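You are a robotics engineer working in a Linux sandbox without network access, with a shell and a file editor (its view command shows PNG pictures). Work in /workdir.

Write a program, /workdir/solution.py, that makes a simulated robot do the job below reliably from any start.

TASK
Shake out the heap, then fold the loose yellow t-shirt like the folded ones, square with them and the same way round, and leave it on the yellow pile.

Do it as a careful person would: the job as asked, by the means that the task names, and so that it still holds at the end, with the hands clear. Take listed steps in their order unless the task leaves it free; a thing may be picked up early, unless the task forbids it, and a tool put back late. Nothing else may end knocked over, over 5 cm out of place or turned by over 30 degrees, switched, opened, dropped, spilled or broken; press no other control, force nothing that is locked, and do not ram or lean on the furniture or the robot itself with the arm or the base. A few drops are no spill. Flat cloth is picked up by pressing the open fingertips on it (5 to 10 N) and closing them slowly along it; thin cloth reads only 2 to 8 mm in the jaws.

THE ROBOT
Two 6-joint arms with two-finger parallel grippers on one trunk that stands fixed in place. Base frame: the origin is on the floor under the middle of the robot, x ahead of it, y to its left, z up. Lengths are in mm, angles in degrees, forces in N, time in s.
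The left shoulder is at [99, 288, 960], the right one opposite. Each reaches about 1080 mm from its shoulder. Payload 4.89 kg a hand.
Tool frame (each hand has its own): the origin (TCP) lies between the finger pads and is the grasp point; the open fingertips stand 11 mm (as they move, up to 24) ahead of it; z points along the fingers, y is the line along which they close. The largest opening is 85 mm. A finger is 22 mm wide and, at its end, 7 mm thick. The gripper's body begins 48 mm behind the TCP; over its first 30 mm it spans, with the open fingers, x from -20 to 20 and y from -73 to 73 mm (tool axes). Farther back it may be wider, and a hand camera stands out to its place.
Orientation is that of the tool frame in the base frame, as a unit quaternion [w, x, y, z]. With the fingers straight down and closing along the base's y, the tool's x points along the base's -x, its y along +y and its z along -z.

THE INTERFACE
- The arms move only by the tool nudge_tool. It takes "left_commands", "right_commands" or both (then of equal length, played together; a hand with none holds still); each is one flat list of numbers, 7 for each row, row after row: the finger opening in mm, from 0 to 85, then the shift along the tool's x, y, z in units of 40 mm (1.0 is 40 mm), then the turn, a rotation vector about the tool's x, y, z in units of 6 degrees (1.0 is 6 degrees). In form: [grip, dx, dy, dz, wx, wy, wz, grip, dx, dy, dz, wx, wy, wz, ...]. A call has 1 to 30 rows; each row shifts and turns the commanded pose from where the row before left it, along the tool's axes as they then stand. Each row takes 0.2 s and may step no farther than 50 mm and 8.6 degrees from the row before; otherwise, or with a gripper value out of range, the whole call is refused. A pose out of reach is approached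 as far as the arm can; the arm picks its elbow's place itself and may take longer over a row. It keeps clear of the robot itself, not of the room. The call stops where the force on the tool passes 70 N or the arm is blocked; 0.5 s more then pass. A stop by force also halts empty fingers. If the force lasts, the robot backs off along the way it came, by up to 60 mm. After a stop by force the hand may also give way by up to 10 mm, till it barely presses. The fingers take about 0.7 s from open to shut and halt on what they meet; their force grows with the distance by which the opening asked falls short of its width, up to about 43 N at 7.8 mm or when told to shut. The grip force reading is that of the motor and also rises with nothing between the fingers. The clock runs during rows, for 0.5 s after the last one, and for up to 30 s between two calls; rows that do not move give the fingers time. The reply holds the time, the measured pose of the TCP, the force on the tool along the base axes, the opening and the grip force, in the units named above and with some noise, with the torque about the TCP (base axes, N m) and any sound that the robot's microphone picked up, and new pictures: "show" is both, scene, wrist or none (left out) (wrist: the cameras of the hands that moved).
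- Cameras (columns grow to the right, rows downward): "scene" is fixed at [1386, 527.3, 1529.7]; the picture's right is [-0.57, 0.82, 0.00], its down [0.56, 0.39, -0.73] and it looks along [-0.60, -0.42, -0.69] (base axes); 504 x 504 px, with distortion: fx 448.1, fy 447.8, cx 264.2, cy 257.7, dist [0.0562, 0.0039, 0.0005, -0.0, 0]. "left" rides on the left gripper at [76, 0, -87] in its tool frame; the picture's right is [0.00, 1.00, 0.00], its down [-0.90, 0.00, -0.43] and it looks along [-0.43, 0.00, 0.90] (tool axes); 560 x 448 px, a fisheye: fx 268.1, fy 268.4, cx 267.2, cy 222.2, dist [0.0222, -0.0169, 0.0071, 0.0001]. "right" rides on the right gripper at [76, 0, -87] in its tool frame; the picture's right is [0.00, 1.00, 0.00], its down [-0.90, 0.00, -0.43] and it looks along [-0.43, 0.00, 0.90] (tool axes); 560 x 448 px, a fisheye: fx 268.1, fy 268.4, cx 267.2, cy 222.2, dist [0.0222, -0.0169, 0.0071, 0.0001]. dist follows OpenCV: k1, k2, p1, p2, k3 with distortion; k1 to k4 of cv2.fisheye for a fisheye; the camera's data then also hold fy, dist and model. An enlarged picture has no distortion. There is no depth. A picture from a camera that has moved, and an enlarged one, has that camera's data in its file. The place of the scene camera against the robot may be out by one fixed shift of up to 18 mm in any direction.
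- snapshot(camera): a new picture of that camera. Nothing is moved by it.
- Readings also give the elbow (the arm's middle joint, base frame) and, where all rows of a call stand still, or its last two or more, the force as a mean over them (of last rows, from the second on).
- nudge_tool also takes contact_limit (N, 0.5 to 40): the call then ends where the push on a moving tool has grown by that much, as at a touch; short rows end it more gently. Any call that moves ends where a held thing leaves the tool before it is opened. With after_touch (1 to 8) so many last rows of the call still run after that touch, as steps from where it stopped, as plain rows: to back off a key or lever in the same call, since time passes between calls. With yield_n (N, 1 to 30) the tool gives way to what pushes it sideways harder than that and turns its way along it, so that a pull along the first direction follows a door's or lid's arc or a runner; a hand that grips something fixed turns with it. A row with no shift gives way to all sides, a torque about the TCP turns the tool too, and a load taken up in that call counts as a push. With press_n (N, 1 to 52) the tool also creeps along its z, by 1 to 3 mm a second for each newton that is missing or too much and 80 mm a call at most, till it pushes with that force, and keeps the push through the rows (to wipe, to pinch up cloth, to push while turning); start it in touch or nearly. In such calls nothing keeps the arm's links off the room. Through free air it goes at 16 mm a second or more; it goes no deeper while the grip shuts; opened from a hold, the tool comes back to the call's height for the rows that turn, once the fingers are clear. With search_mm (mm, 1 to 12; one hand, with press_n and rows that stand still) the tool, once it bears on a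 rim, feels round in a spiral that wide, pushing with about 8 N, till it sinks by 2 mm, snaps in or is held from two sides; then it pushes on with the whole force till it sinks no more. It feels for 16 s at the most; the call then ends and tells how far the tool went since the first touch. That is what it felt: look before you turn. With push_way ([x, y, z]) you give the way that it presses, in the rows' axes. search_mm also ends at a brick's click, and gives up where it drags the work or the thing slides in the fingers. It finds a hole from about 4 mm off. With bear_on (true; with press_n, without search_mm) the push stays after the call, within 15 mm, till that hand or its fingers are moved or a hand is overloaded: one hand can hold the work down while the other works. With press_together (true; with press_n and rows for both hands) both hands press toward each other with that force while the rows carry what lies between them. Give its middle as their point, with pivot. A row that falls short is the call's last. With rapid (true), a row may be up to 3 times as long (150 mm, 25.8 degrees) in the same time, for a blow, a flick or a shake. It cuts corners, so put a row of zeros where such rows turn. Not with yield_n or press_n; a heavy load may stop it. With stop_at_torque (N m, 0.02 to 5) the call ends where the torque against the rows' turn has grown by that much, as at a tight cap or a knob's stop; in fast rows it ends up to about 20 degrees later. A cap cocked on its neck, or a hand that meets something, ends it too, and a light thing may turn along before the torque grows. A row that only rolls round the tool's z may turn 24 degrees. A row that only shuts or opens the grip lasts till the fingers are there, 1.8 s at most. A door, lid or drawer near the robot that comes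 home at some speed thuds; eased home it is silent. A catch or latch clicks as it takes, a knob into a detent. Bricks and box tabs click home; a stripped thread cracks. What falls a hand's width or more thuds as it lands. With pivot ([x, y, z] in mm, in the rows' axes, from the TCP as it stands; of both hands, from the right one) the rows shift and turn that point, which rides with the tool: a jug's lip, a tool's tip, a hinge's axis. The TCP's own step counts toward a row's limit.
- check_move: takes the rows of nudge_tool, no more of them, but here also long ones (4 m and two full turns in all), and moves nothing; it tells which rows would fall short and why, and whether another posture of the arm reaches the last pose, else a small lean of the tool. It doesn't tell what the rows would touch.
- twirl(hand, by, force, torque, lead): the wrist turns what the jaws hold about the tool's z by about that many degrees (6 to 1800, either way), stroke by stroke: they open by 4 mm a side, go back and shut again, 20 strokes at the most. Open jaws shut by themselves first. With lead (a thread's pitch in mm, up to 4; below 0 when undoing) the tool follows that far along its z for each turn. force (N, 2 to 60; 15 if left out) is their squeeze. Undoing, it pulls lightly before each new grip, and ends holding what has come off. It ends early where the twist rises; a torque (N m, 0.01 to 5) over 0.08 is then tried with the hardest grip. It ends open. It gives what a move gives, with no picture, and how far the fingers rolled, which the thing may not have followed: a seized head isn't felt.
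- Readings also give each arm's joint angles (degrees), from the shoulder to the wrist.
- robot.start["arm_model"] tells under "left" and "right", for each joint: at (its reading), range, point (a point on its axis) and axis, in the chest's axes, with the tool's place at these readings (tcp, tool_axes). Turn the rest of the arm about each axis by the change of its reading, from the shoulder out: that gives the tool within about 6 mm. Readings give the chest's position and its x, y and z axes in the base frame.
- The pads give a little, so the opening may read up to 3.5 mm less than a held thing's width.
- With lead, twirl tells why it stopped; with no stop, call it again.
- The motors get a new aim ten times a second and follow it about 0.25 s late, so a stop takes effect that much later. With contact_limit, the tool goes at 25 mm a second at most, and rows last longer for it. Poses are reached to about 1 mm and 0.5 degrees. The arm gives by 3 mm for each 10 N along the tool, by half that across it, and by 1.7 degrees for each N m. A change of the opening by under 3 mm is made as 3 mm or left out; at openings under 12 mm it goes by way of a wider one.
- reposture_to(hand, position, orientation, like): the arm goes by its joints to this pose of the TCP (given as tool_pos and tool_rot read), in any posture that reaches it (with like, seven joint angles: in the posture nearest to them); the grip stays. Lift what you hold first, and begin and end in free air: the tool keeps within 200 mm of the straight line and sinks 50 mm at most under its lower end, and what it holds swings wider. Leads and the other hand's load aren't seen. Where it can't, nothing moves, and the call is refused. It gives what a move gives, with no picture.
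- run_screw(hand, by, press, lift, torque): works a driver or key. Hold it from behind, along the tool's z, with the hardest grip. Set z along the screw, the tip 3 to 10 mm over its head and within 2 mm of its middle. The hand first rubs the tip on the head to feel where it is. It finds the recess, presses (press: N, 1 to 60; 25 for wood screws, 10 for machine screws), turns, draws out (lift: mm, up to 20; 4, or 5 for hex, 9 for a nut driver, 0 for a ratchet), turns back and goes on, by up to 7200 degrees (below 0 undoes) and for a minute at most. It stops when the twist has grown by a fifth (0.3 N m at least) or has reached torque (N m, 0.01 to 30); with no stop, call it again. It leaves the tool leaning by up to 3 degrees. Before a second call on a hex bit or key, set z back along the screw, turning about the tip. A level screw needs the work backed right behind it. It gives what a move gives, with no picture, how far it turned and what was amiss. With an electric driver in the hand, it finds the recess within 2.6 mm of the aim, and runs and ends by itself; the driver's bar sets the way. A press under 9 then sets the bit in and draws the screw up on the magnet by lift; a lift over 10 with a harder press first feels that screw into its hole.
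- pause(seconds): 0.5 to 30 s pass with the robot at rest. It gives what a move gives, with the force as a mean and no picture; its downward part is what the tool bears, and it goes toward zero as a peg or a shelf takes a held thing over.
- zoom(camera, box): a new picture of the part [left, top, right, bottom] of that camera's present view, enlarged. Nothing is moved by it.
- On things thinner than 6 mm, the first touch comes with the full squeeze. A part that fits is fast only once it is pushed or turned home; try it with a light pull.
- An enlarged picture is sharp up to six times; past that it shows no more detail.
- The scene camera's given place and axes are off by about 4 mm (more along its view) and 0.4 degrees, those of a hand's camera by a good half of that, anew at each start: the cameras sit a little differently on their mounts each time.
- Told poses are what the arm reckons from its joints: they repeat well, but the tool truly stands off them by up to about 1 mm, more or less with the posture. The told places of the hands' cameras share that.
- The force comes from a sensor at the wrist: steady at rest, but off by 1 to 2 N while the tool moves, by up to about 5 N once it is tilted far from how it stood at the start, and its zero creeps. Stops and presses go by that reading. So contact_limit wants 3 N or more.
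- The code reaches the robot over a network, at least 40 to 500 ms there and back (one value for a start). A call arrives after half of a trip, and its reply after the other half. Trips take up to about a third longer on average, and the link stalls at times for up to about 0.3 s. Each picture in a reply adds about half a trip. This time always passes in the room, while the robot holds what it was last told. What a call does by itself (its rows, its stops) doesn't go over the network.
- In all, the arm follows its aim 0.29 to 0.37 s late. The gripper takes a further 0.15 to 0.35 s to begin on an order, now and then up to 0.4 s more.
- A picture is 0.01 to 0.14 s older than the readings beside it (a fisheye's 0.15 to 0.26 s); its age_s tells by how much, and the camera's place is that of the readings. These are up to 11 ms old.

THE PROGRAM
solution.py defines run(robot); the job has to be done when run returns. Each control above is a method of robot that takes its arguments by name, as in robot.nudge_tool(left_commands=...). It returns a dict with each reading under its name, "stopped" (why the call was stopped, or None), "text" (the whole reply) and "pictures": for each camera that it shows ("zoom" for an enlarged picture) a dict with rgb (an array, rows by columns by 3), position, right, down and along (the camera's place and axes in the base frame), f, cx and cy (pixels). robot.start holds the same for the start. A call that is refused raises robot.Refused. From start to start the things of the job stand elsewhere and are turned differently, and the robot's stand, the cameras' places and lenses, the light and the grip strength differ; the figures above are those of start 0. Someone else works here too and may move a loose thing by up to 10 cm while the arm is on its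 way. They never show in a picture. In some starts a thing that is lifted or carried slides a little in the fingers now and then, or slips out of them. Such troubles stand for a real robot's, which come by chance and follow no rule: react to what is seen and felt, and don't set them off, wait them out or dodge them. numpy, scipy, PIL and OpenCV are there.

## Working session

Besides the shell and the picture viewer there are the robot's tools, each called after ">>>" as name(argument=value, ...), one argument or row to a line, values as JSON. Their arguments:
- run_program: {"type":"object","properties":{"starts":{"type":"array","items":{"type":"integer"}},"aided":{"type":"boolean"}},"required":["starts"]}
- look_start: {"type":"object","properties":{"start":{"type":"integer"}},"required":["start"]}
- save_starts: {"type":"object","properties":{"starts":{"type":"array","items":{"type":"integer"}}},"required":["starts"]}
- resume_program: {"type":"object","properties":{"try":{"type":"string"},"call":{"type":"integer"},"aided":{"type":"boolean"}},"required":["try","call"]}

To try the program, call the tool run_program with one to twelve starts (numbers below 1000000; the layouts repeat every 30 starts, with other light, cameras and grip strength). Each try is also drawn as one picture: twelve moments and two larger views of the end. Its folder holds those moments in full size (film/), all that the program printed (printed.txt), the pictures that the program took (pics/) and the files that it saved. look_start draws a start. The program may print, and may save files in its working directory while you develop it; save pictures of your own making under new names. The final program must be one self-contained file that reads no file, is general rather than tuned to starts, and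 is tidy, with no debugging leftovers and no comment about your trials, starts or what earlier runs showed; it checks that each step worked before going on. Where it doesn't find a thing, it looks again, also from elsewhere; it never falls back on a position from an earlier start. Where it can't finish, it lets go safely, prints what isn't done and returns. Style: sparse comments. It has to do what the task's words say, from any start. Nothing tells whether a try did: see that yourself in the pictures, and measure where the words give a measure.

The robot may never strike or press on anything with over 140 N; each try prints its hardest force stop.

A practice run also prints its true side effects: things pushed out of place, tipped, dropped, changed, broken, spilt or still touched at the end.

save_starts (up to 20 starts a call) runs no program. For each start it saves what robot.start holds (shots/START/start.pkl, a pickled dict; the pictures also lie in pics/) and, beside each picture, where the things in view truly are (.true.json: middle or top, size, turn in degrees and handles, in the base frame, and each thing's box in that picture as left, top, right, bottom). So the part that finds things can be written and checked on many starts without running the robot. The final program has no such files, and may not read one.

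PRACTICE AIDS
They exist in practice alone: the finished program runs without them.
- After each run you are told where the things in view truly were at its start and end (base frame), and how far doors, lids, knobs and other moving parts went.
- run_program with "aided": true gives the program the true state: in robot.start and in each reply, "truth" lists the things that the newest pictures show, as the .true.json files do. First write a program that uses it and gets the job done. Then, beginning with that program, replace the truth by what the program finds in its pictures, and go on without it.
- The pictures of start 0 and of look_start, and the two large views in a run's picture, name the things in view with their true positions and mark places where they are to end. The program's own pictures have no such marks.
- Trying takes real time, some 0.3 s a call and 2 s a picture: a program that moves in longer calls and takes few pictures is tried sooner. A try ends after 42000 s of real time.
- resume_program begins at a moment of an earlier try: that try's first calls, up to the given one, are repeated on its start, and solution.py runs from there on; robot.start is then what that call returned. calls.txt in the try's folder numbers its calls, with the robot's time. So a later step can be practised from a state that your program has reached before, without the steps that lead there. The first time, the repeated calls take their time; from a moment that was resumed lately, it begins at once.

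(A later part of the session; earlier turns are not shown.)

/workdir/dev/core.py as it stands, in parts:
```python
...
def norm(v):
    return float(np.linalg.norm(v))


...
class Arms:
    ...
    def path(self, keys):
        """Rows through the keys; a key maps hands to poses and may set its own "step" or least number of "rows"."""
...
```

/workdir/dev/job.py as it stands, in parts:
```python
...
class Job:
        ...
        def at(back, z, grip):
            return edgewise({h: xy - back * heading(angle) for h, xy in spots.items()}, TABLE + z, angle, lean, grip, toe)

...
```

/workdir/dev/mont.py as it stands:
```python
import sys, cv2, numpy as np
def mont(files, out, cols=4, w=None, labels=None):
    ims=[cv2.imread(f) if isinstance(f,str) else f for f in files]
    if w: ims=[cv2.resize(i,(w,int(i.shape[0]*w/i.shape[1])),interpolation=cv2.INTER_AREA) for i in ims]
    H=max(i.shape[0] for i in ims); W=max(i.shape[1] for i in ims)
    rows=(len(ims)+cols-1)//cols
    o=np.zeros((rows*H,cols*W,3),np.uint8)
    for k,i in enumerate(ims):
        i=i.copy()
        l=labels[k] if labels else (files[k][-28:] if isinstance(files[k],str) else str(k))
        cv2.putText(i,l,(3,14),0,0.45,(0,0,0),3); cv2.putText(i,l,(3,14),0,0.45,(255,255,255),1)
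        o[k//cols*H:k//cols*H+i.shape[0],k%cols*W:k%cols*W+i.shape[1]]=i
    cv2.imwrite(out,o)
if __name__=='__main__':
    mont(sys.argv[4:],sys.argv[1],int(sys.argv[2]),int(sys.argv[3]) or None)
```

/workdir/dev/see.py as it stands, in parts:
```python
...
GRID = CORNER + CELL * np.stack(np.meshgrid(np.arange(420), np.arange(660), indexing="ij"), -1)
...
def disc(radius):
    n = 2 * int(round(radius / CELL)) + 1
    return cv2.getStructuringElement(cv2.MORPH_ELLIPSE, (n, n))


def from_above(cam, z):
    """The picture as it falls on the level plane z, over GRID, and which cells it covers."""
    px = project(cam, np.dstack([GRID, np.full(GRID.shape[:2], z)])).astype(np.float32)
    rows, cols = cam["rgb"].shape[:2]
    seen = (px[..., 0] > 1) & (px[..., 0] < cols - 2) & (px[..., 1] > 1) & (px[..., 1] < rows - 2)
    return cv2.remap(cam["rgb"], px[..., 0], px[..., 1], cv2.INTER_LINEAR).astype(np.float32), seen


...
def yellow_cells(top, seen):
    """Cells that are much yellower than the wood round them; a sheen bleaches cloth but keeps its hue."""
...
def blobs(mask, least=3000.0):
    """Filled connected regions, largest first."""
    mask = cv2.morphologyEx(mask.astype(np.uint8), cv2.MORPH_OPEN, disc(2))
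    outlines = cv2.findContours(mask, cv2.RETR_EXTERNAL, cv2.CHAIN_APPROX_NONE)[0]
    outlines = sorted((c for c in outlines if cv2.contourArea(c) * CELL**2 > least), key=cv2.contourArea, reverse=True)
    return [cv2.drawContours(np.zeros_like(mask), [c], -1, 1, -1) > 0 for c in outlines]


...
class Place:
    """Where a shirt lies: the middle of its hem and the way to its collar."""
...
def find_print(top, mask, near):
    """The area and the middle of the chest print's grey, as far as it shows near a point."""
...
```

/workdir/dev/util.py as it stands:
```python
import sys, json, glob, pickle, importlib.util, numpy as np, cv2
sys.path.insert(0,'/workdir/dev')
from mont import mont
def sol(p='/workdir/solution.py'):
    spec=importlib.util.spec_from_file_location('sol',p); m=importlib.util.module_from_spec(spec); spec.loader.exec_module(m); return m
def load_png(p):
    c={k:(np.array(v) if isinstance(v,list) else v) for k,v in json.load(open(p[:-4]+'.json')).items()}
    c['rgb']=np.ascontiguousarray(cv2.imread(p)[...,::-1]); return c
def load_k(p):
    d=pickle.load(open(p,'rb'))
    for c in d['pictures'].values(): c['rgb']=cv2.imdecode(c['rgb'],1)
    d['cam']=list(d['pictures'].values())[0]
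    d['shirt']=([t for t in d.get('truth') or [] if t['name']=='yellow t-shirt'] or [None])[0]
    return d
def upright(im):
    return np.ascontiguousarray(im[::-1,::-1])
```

View /workdir/view/e19.png

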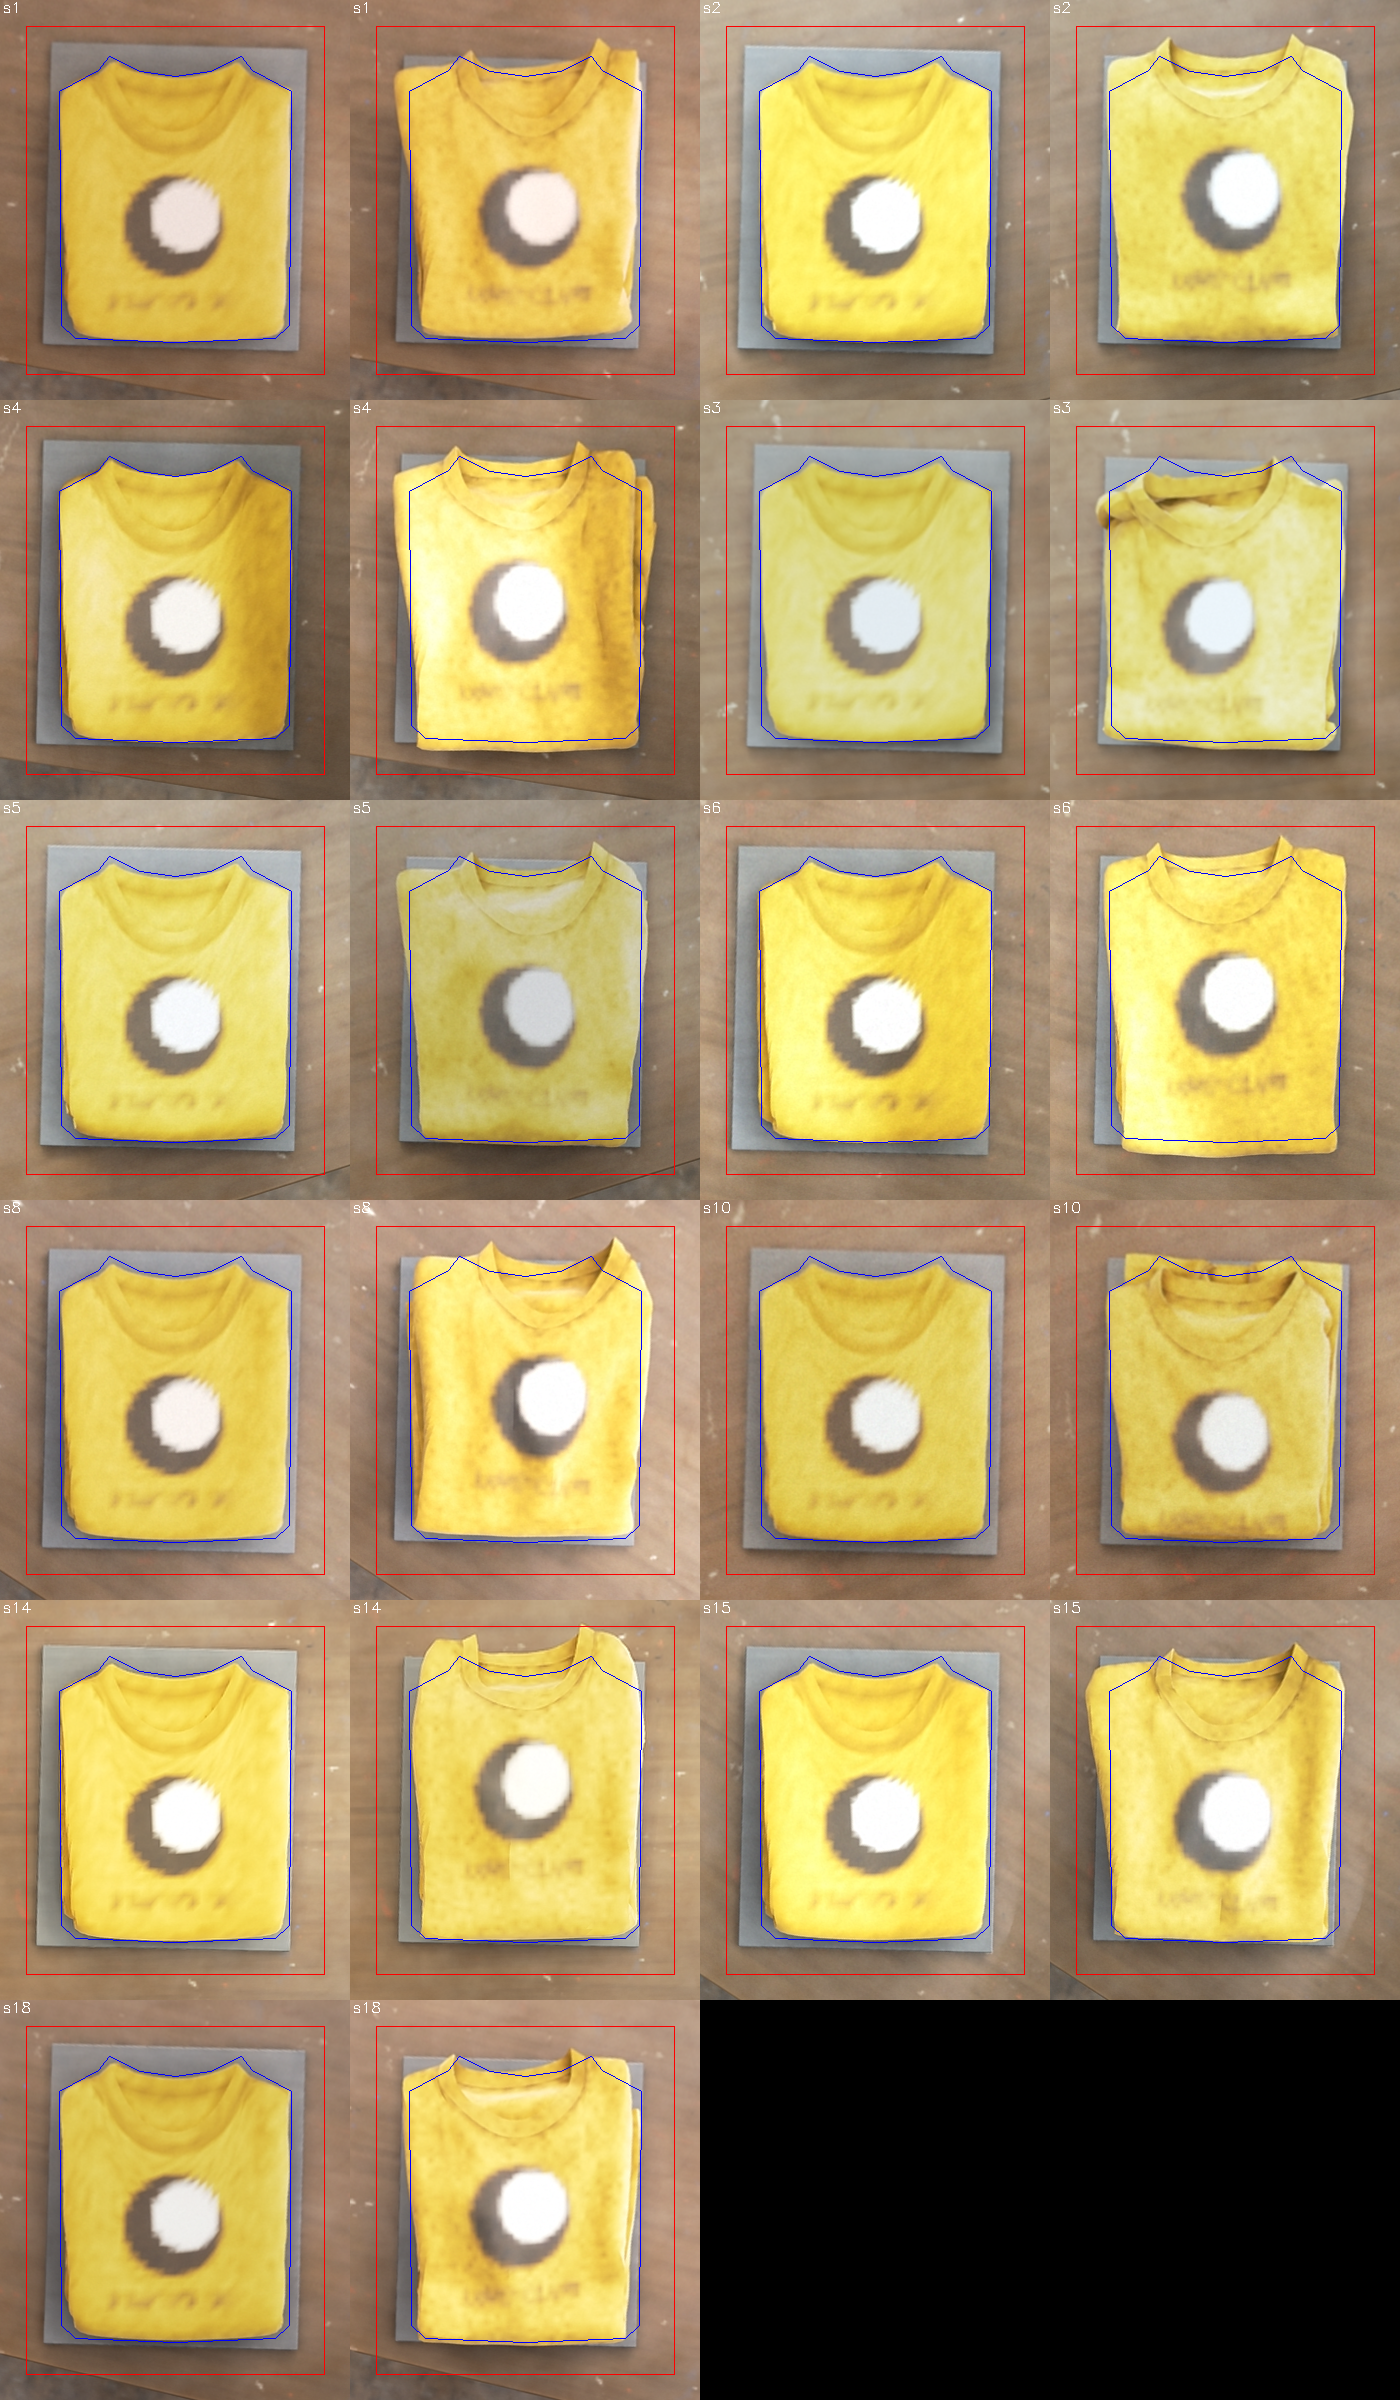

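View /workdir/view/r19a.png

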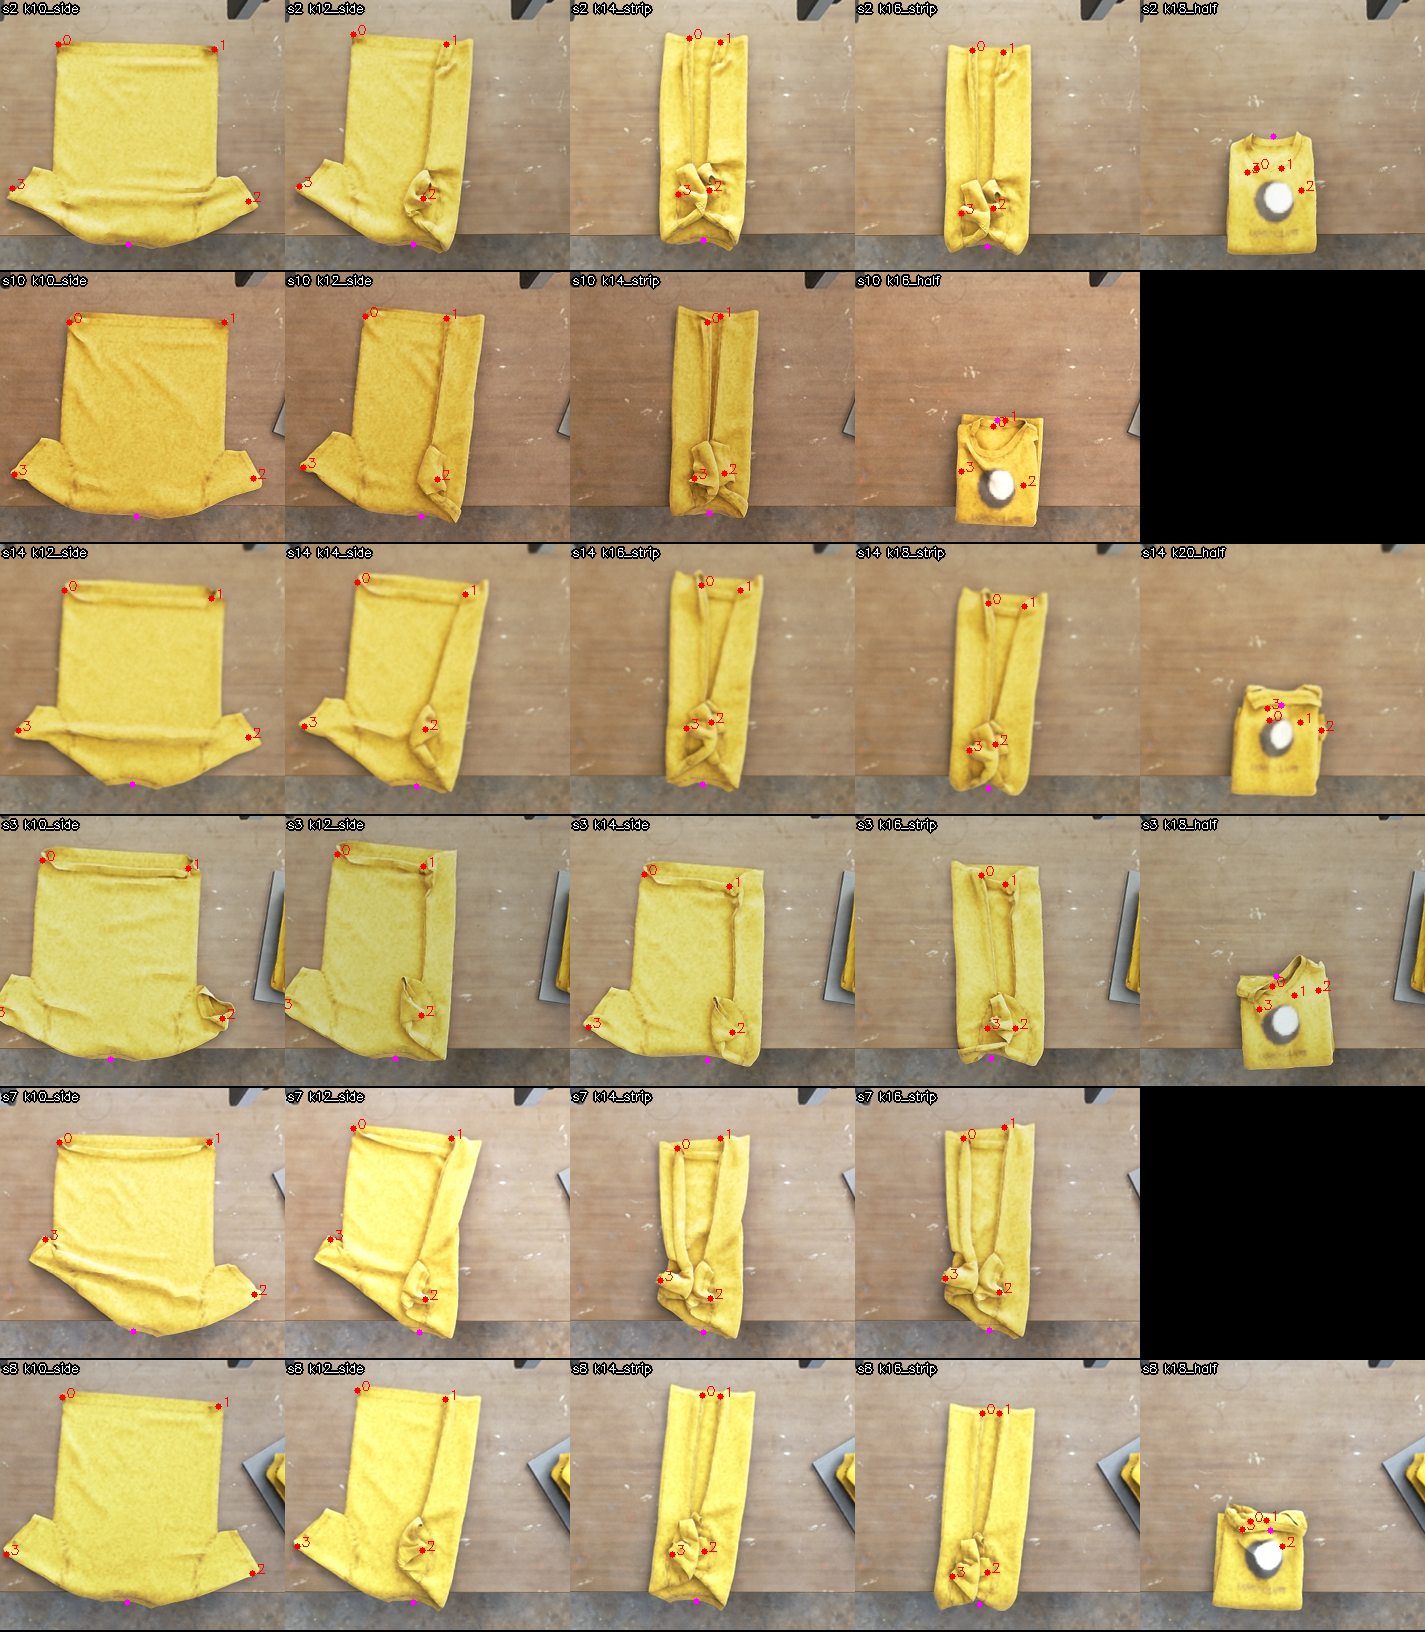

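```bash
cd /workdir; cat > dev/len.py <<'E'
import sys,glob,re
sys.path.insert(0,'/workdir/dev')
from util import *
S=sol(); S.log=lambda *a:None
for run,starts in (('019',(1,2,4,3,5,6,8,10,14,15,18)),('018',(1,4,3,6,7,8,10,15))):
  for s in starts:
    fs=sorted(glob.glob(f'/workdir/runs/{run}_start{s}/k*.pkl'))
    pick=lambda t:[f for f in fs if f.endswith('_%s.pkl'%t)]
    out=[]
    for name,f,z in (('lay',pick('spread')[-1],4),('side',pick('side')[0],4),('side2',pick('side')[-1],4),('strip',pick('strip')[-1],8)):
        d=load_k(f); t=d['shirt']; n=np.array(t['neck'])
        top,seen=S.from_above(d['cam'],740+z); m=S.blobs(S.yellow_cells(top,seen)&(S.GRID[...,0]>525)&(S.GRID[...,1]>-110))[0]
        P=S.GRID[m]; hem=np.percentile(P[np.abs(P[:,1]-n[1]+5)<40,0],99.7)
        nx=n[0] if n[0]>595 else 595-np.hypot(595-n[0],max(741-n[2],0))
        out.append('%s hem %4.0f neck %3.0f L %3.0f |'%(name,hem,nx,hem-nx))
    log=open(f'/workdir/runs/{run}_start{s}/log.txt').read()
    pk=re.findall(r'packet \[([\d.]+).*print [\d.]+ \[([-\d.]+)',log)[-1]; cl=re.findall(r'clamp ([\d.]+)',log)[0]
    t=load_k(pick('half')[-1])['shirt']; f=float(pk[0]); c=np.array(t['own_corners'])
    print(run,'s%2d'%s,*out,'clamp',cl,'fold',f,'top %.0f'%(t['neck'][0]-f),'bot %.0f'%(c[:2,0].max()-f),'print',pk[1])
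E
python dev/len.py
```

```text
019 s 1 lay hem  998 neck 573 L 425 | side hem  992 neck 570 L 422 | side2 hem  998 neck 572 L 426 | strip hem  972 neck 554 L 418 | clamp 398.34 fold 558.0 top 216 bot 190 print 0.9
019 s 2 lay hem  992 neck 567 L 425 | side hem  976 neck 564 L 412 | side2 hem  986 neck 563 L 423 | strip hem  966 neck 544 L 422 | clamp 395.52 fold 556.0 top 232 bot 168 print 8.3
019 s 4 lay hem 1008 neck 572 L 436 | side hem 1002 neck 569 L 433 | side2 hem 1008 neck 569 L 439 | strip hem  970 neck 538 L 432 | clamp 386.08 fold 560.1 top 221 bot 170 print 12.7
019 s 3 lay hem 1010 neck 576 L 434 | side hem  994 neck 567 L 427 | side2 hem  964 neck 537 L 427 | strip hem  962 neck 541 L 421 | clamp 379.17 fold 560.8 top 178 bot 160 print -9.9
019 s 5 lay hem 1002 neck 576 L 426 | side hem  992 neck 571 L 421 | side2 hem 1002 neck 572 L 430 | strip hem  968 neck 544 L 424 | clamp 390.86 fold 557.9 top 220 bot 179 print 2.1
019 s 6 lay hem  998 neck 572 L 426 | side hem  984 neck 579 L 405 | side2 hem  996 neck 575 L 421 | strip hem  958 neck 538 L 420 | clamp 392.25 fold 563.1 top 233 bot 166 print 14.8
019 s 8 lay hem 1000 neck 569 L 431 | side hem  994 neck 569 L 425 | side2 hem 1002 neck 570 L 432 | strip hem  966 neck 538 L 428 | clamp 392.39 fold 565.8 top 153 bot 174 print 4.3
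019 s10 lay hem  992 neck 568 L 424 | side hem  976 neck 558 L 418 | side2 hem  983 neck 558 L 425 | strip hem  980 neck 565 L 415 | clamp 397.97 fold 558.5 top 206 bot 204 print -22.9
019 s14 lay hem  994 neck 580 L 414 | side hem  986 neck 577 L 409 | side2 hem  996 neck 572 L 424 | strip hem  964 neck 539 L 425 | clamp 395.74 fold 559.5 top 178 bot 150 print 21.3
019 s15 lay hem 1000 neck 572 L 428 | side hem  984 neck 568 L 416 | side2 hem  995 neck 565 L 430 | strip hem  980 neck 551 L 429 | clamp 396.15 fold 557.1 top 218 bot 192 print -3.3
019 s18 lay hem  996 neck 570 L 426 | side hem  986 neck 567 L 419 | side2 hem  992 neck 569 L 423 | strip hem  968 neck 547 L 421 | clamp 386.37 fold 560.2 top 219 bot 184 print -2.7
018 s 1 lay hem 1002 neck 573 L 429 | side hem 1006 neck 578 L 428 | side2 hem 1006 neck 578 L 428 | strip hem  982 neck 559 L 423 | clamp 397.26 fold 557.7 top 207 bot 208 print -15.2
018 s 4 lay hem 1008 neck 571 L 437 | side hem 1012 neck 576 L 436 | side2 hem 1012 neck 576 L 436 | strip hem  974 neck 541 L 433 | clamp 390.16 fold 564.6 top 212 bot 174 print 6.0
018 s 3 lay hem 1008 neck 575 L 433 | side hem 1013 neck 580 L 433 | side2 hem 1013 neck 580 L 433 | strip hem  974 neck 542 L 432 | clamp 392.0 fold 560.0 top 214 bot 187 print -9.9
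018 s 6 lay hem  998 neck 576 L 422 | side hem 1006 neck 581 L 425 | side2 hem 1006 neck 581 L 425 | strip hem  972 neck 557 L 415 | clamp 394.87 fold 560.0 top 201 bot 181 print -7.9
018 s 7 lay hem  994 neck 573 L 421 | side hem 1004 neck 577 L 427 | side2 hem 1004 neck 577 L 427 | strip hem  970 neck 545 L 425 | clamp 388.27 fold 561.1 top 185 bot 180 print -7.1
018 s 8 lay hem 1002 neck 572 L 430 | side hem 1010 neck 585 L 425 | side2 hem 1010 neck 585 L 425 | strip hem  980 neck 553 L 427 | clamp 399.11 fold 564.3 top 209 bot 182 print -7.3
018 s10 lay hem  996 neck 569 L 427 | side hem 1002 neck 574 L 428 | side2 hem 1002 neck 574 L 428 | strip hem  972 neck 551 L 421 | clamp 397.61 fold 559.9 top 213 bot 184 print -1.3
018 s15 lay hem 1002 neck 573 L 429 | side hem 1006 neck 578 L 428 | side2 hem 1006 neck 578 L 428 | strip hem  978 neck 555 L 423 | clamp 392.59 fold 557.3 top 211 bot 189 print -11.1
```

View /workdir/view/r19b.png

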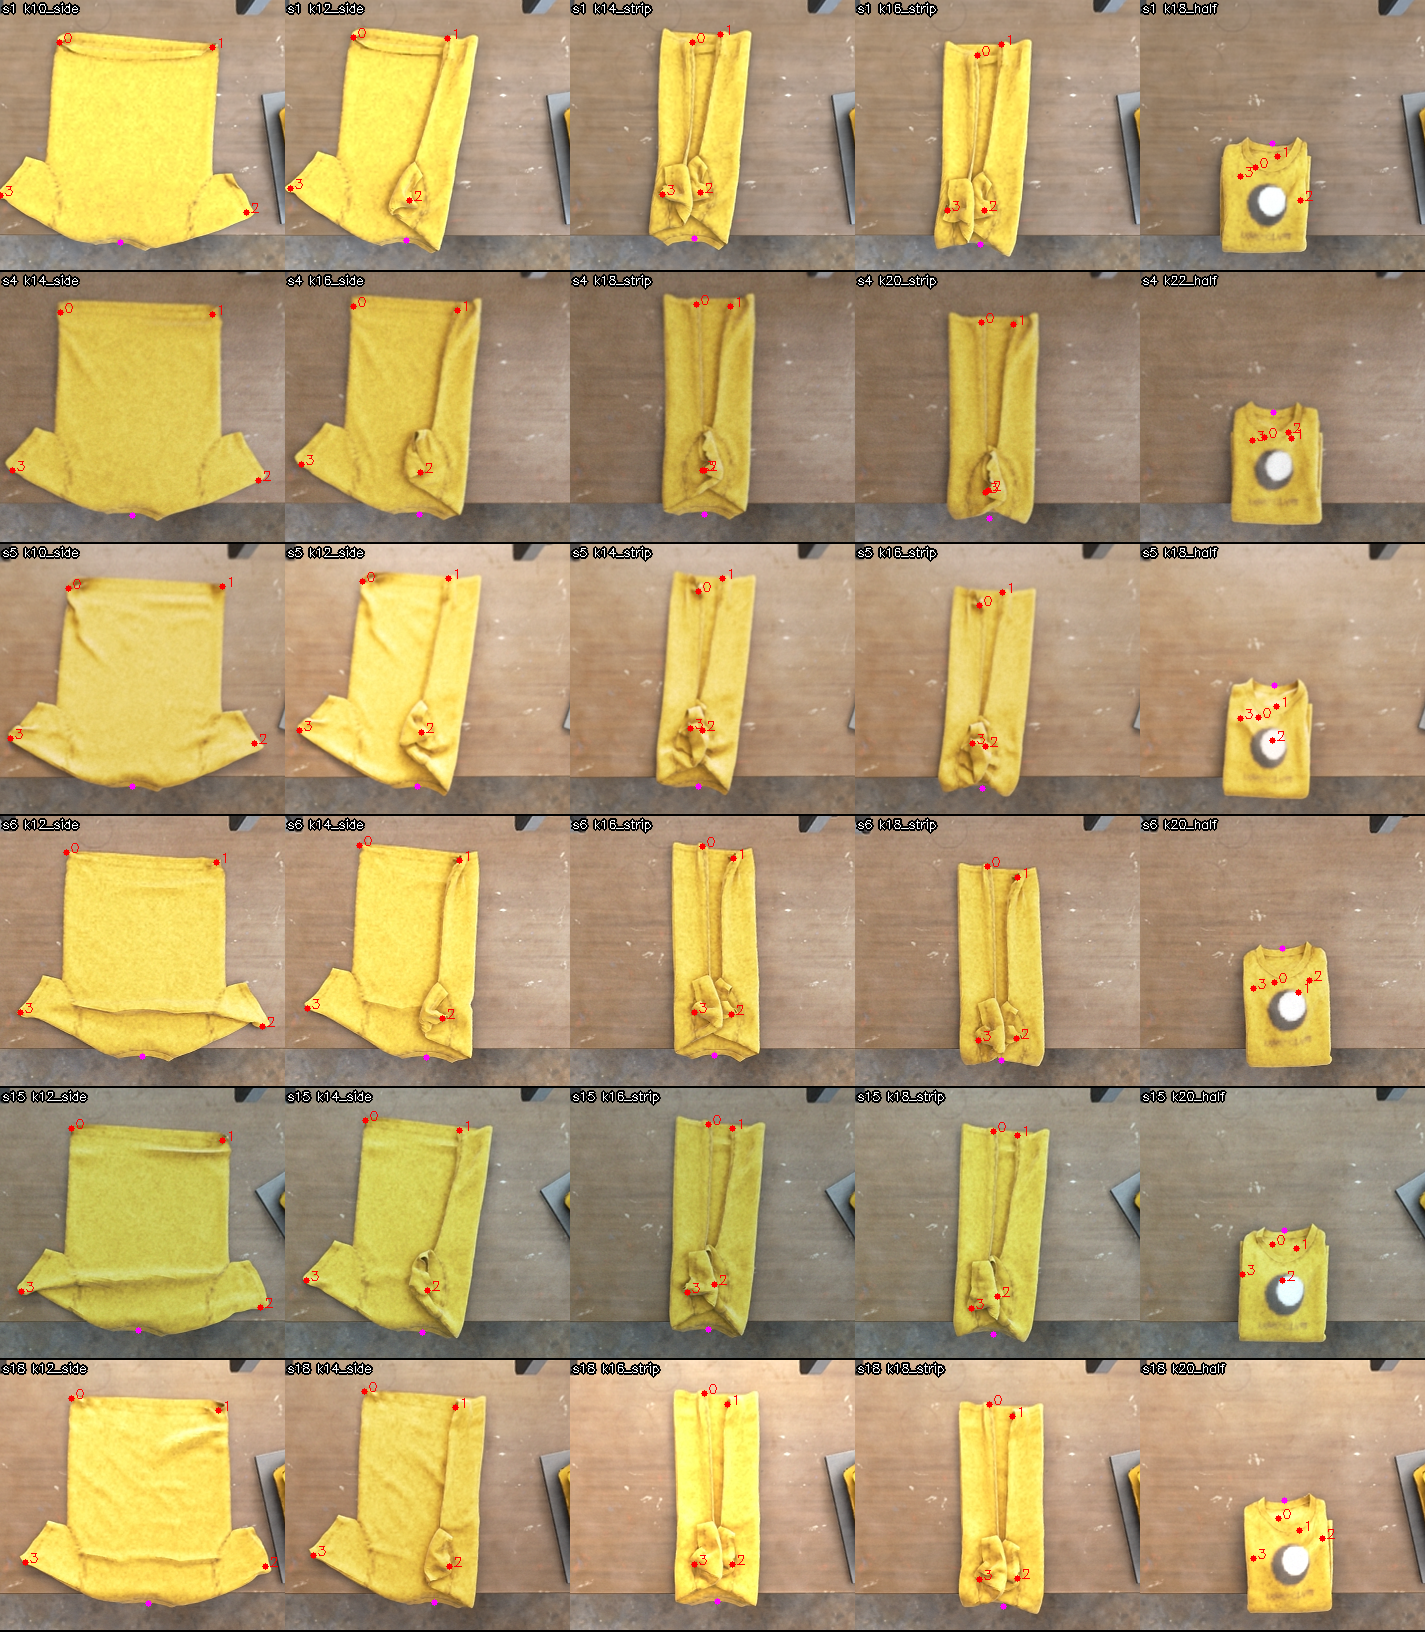

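```bash
cd /workdir; cat > dev/dark.py <<'E'
import sys,glob,re
sys.path.insert(0,'/workdir/dev')
from util import *
S=sol(); S.log=lambda *a:None
ims=[];names=[]
for f in sorted(glob.glob('/workdir/runs/01[789]_start*/k*_end.pkl')+glob.glob('/workdir/runs/02*_start*/k*_end.pkl')):
    d=load_k(f); dd=f.rsplit('/',1)[0]
    L=[l for l in open(dd+'/log.txt') if l.startswith('pile [')][0]
    x,y,a=[float(v) for v in re.findall(r'-?[\d.]+',L)[:3]]
    P=S.Place((x,y),a); P=S.Place(P.at((-325,0)),a)
    top,seen=S.from_above(d['cam'],802); m=S.blobs(S.yellow_cells(top,seen),25000)[0]
    grey,spot=S.find_print(top,m,P.at(S.PRINT))
    r=top[...,0]+top[...,1]
    inner=(cv2.erode(m.astype(np.uint8),S.disc(4))>0)&(np.linalg.norm(S.GRID-spot,axis=2)>52)
    rel=r/np.median(r[inner])
    k=cv2.morphologyEx(rel.astype(np.float32),cv2.MORPH_CLOSE,S.disc(14))-rel
    print(dd[-12:],d['shirt'] and d['shirt']['top_z'],[int((inner&(rel<t)).sum()*4) for t in (0.55,0.65,0.75)],[int((inner&(k>t)).sum()*4) for t in (0.15,0.22,0.3)])
E
python dev/dark.py; grep -h "^fit.*last hem" runs/019_start*/log.txt | cut -c1-120
```

```text
s/017_start1 837.0 [180, 384, 1192] [2216, 1252, 500]
/017_start10 844.0 [112, 304, 772] [1392, 828, 400]
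/017_start14 835.0 [4, 12, 220] [608, 136, 16]
/017_start15 773.0 [0, 16, 28] [20, 0, 0]
s/017_start2 827.0 [0, 12, 84] [252, 80, 12]
s/017_start4 819.0 [12, 72, 160] [260, 124, 60]
s/017_start5 827.0 [0, 8, 28] [144, 44, 8]
s/017_start6 837.0 [0, 120, 924] [2120, 792, 148]
s/017_start8 829.0 [0, 36, 116] [244, 120, 64]
s/018_start1 823.0 [0, 12, 204] [592, 136, 36]
/018_start10 823.0 [0, 0, 128] [64, 12, 0]
/018_start15 825.0 [0, 36, 136] [368, 116, 52]
s/018_start3 832.0 [100, 120, 180] [352, 180, 128]
s/018_start4 832.0 [8, 32, 140] [360, 100, 44]
s/018_start6 825.0 [0, 12, 132] [444, 168, 72]
s/018_start7 822.0 [0, 24, 104] [168, 104, 44]
s/018_start8 830.0 [0, 12, 60] [116, 56, 16]
s/019_start1 829.0 [0, 8, 64] [332, 24, 0]
/019_start10 823.0 [28, 104, 304] [804, 352, 164]
/019_start14 826.0 [0, 16, 84] [304, 100, 40]
/019_start15 826.0 [96, 172, 380] [900, 252, 136]
/019_start18 825.0 [16, 48, 116] [356, 104, 48]
s/019_start2 823.0 [0, 28, 100] [380, 116, 60]
s/019_start3 852.0 [108, 252, 580] [720, 432, 180]
s/019_start4 827.0 [60, 280, 880] [996, 384, 148]
s/019_start5 826.0 [0, 0, 8] [124, 12, 0]
s/019_start6 820.0 [0, 4, 80] [400, 108, 28]
s/019_start8 827.0 [48, 456, 868] [536, 144, 12]
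fit [989.1, 149.4] 174.03 656.9 0.97 3532.0 sleeves [254.3, 229.7] print 0.0 last hem
fit [992.1, 156.6] 178.18 739.68 0.95 324.0 sleeves [226.9, 247.0] print 0.0 last hem
fit [995.3, 146.2] 176.26 751.06 0.91 388.0 sleeves [238.7, 197.3] print 0.0 last hem
fit [1001.4, 145.8] 179.24 651.79 0.93 576.0 sleeves [208.0, 221.7] print 0.0 last hem
fit [992.0, 137.4] 176.18 662.79 0.95 2000.0 sleeves [243.5, 224.3] print 0.0 last hem
fit [993.4, 156.7] 179.23 727.77 0.92 20.0 sleeves [235.1, 220.9] print 0.0 last hem
fit [1009.5, 186.1] 177.1 557.45 0.93 1940.0 sleeves [212.1, 226.4] print 0.0 last hem
fit [1000.4, 146.5] 176.36 571.51 0.96 4760.0 sleeves [259.5, 202.7] print 0.0 last hem
fit [1000.6, 150.6] 178.63 743.54 0.95 612.0 sleeves [234.3, 247.8] print 0.0 last hem
fit [998.3, 138.6] 177.95 658.38 0.92 248.0 sleeves [226.8, 219.7] print 0.0 last hem
fit [1002.6, 140.0] 174.69 671.57 0.88 628.0 sleeves [248.2, 186.3] print 0.0 last hem
fit [991.5, 152.2] 178.53 766.96 0.97 2380.0 sleeves [232.8, 249.6] print 0.0 last hem
```

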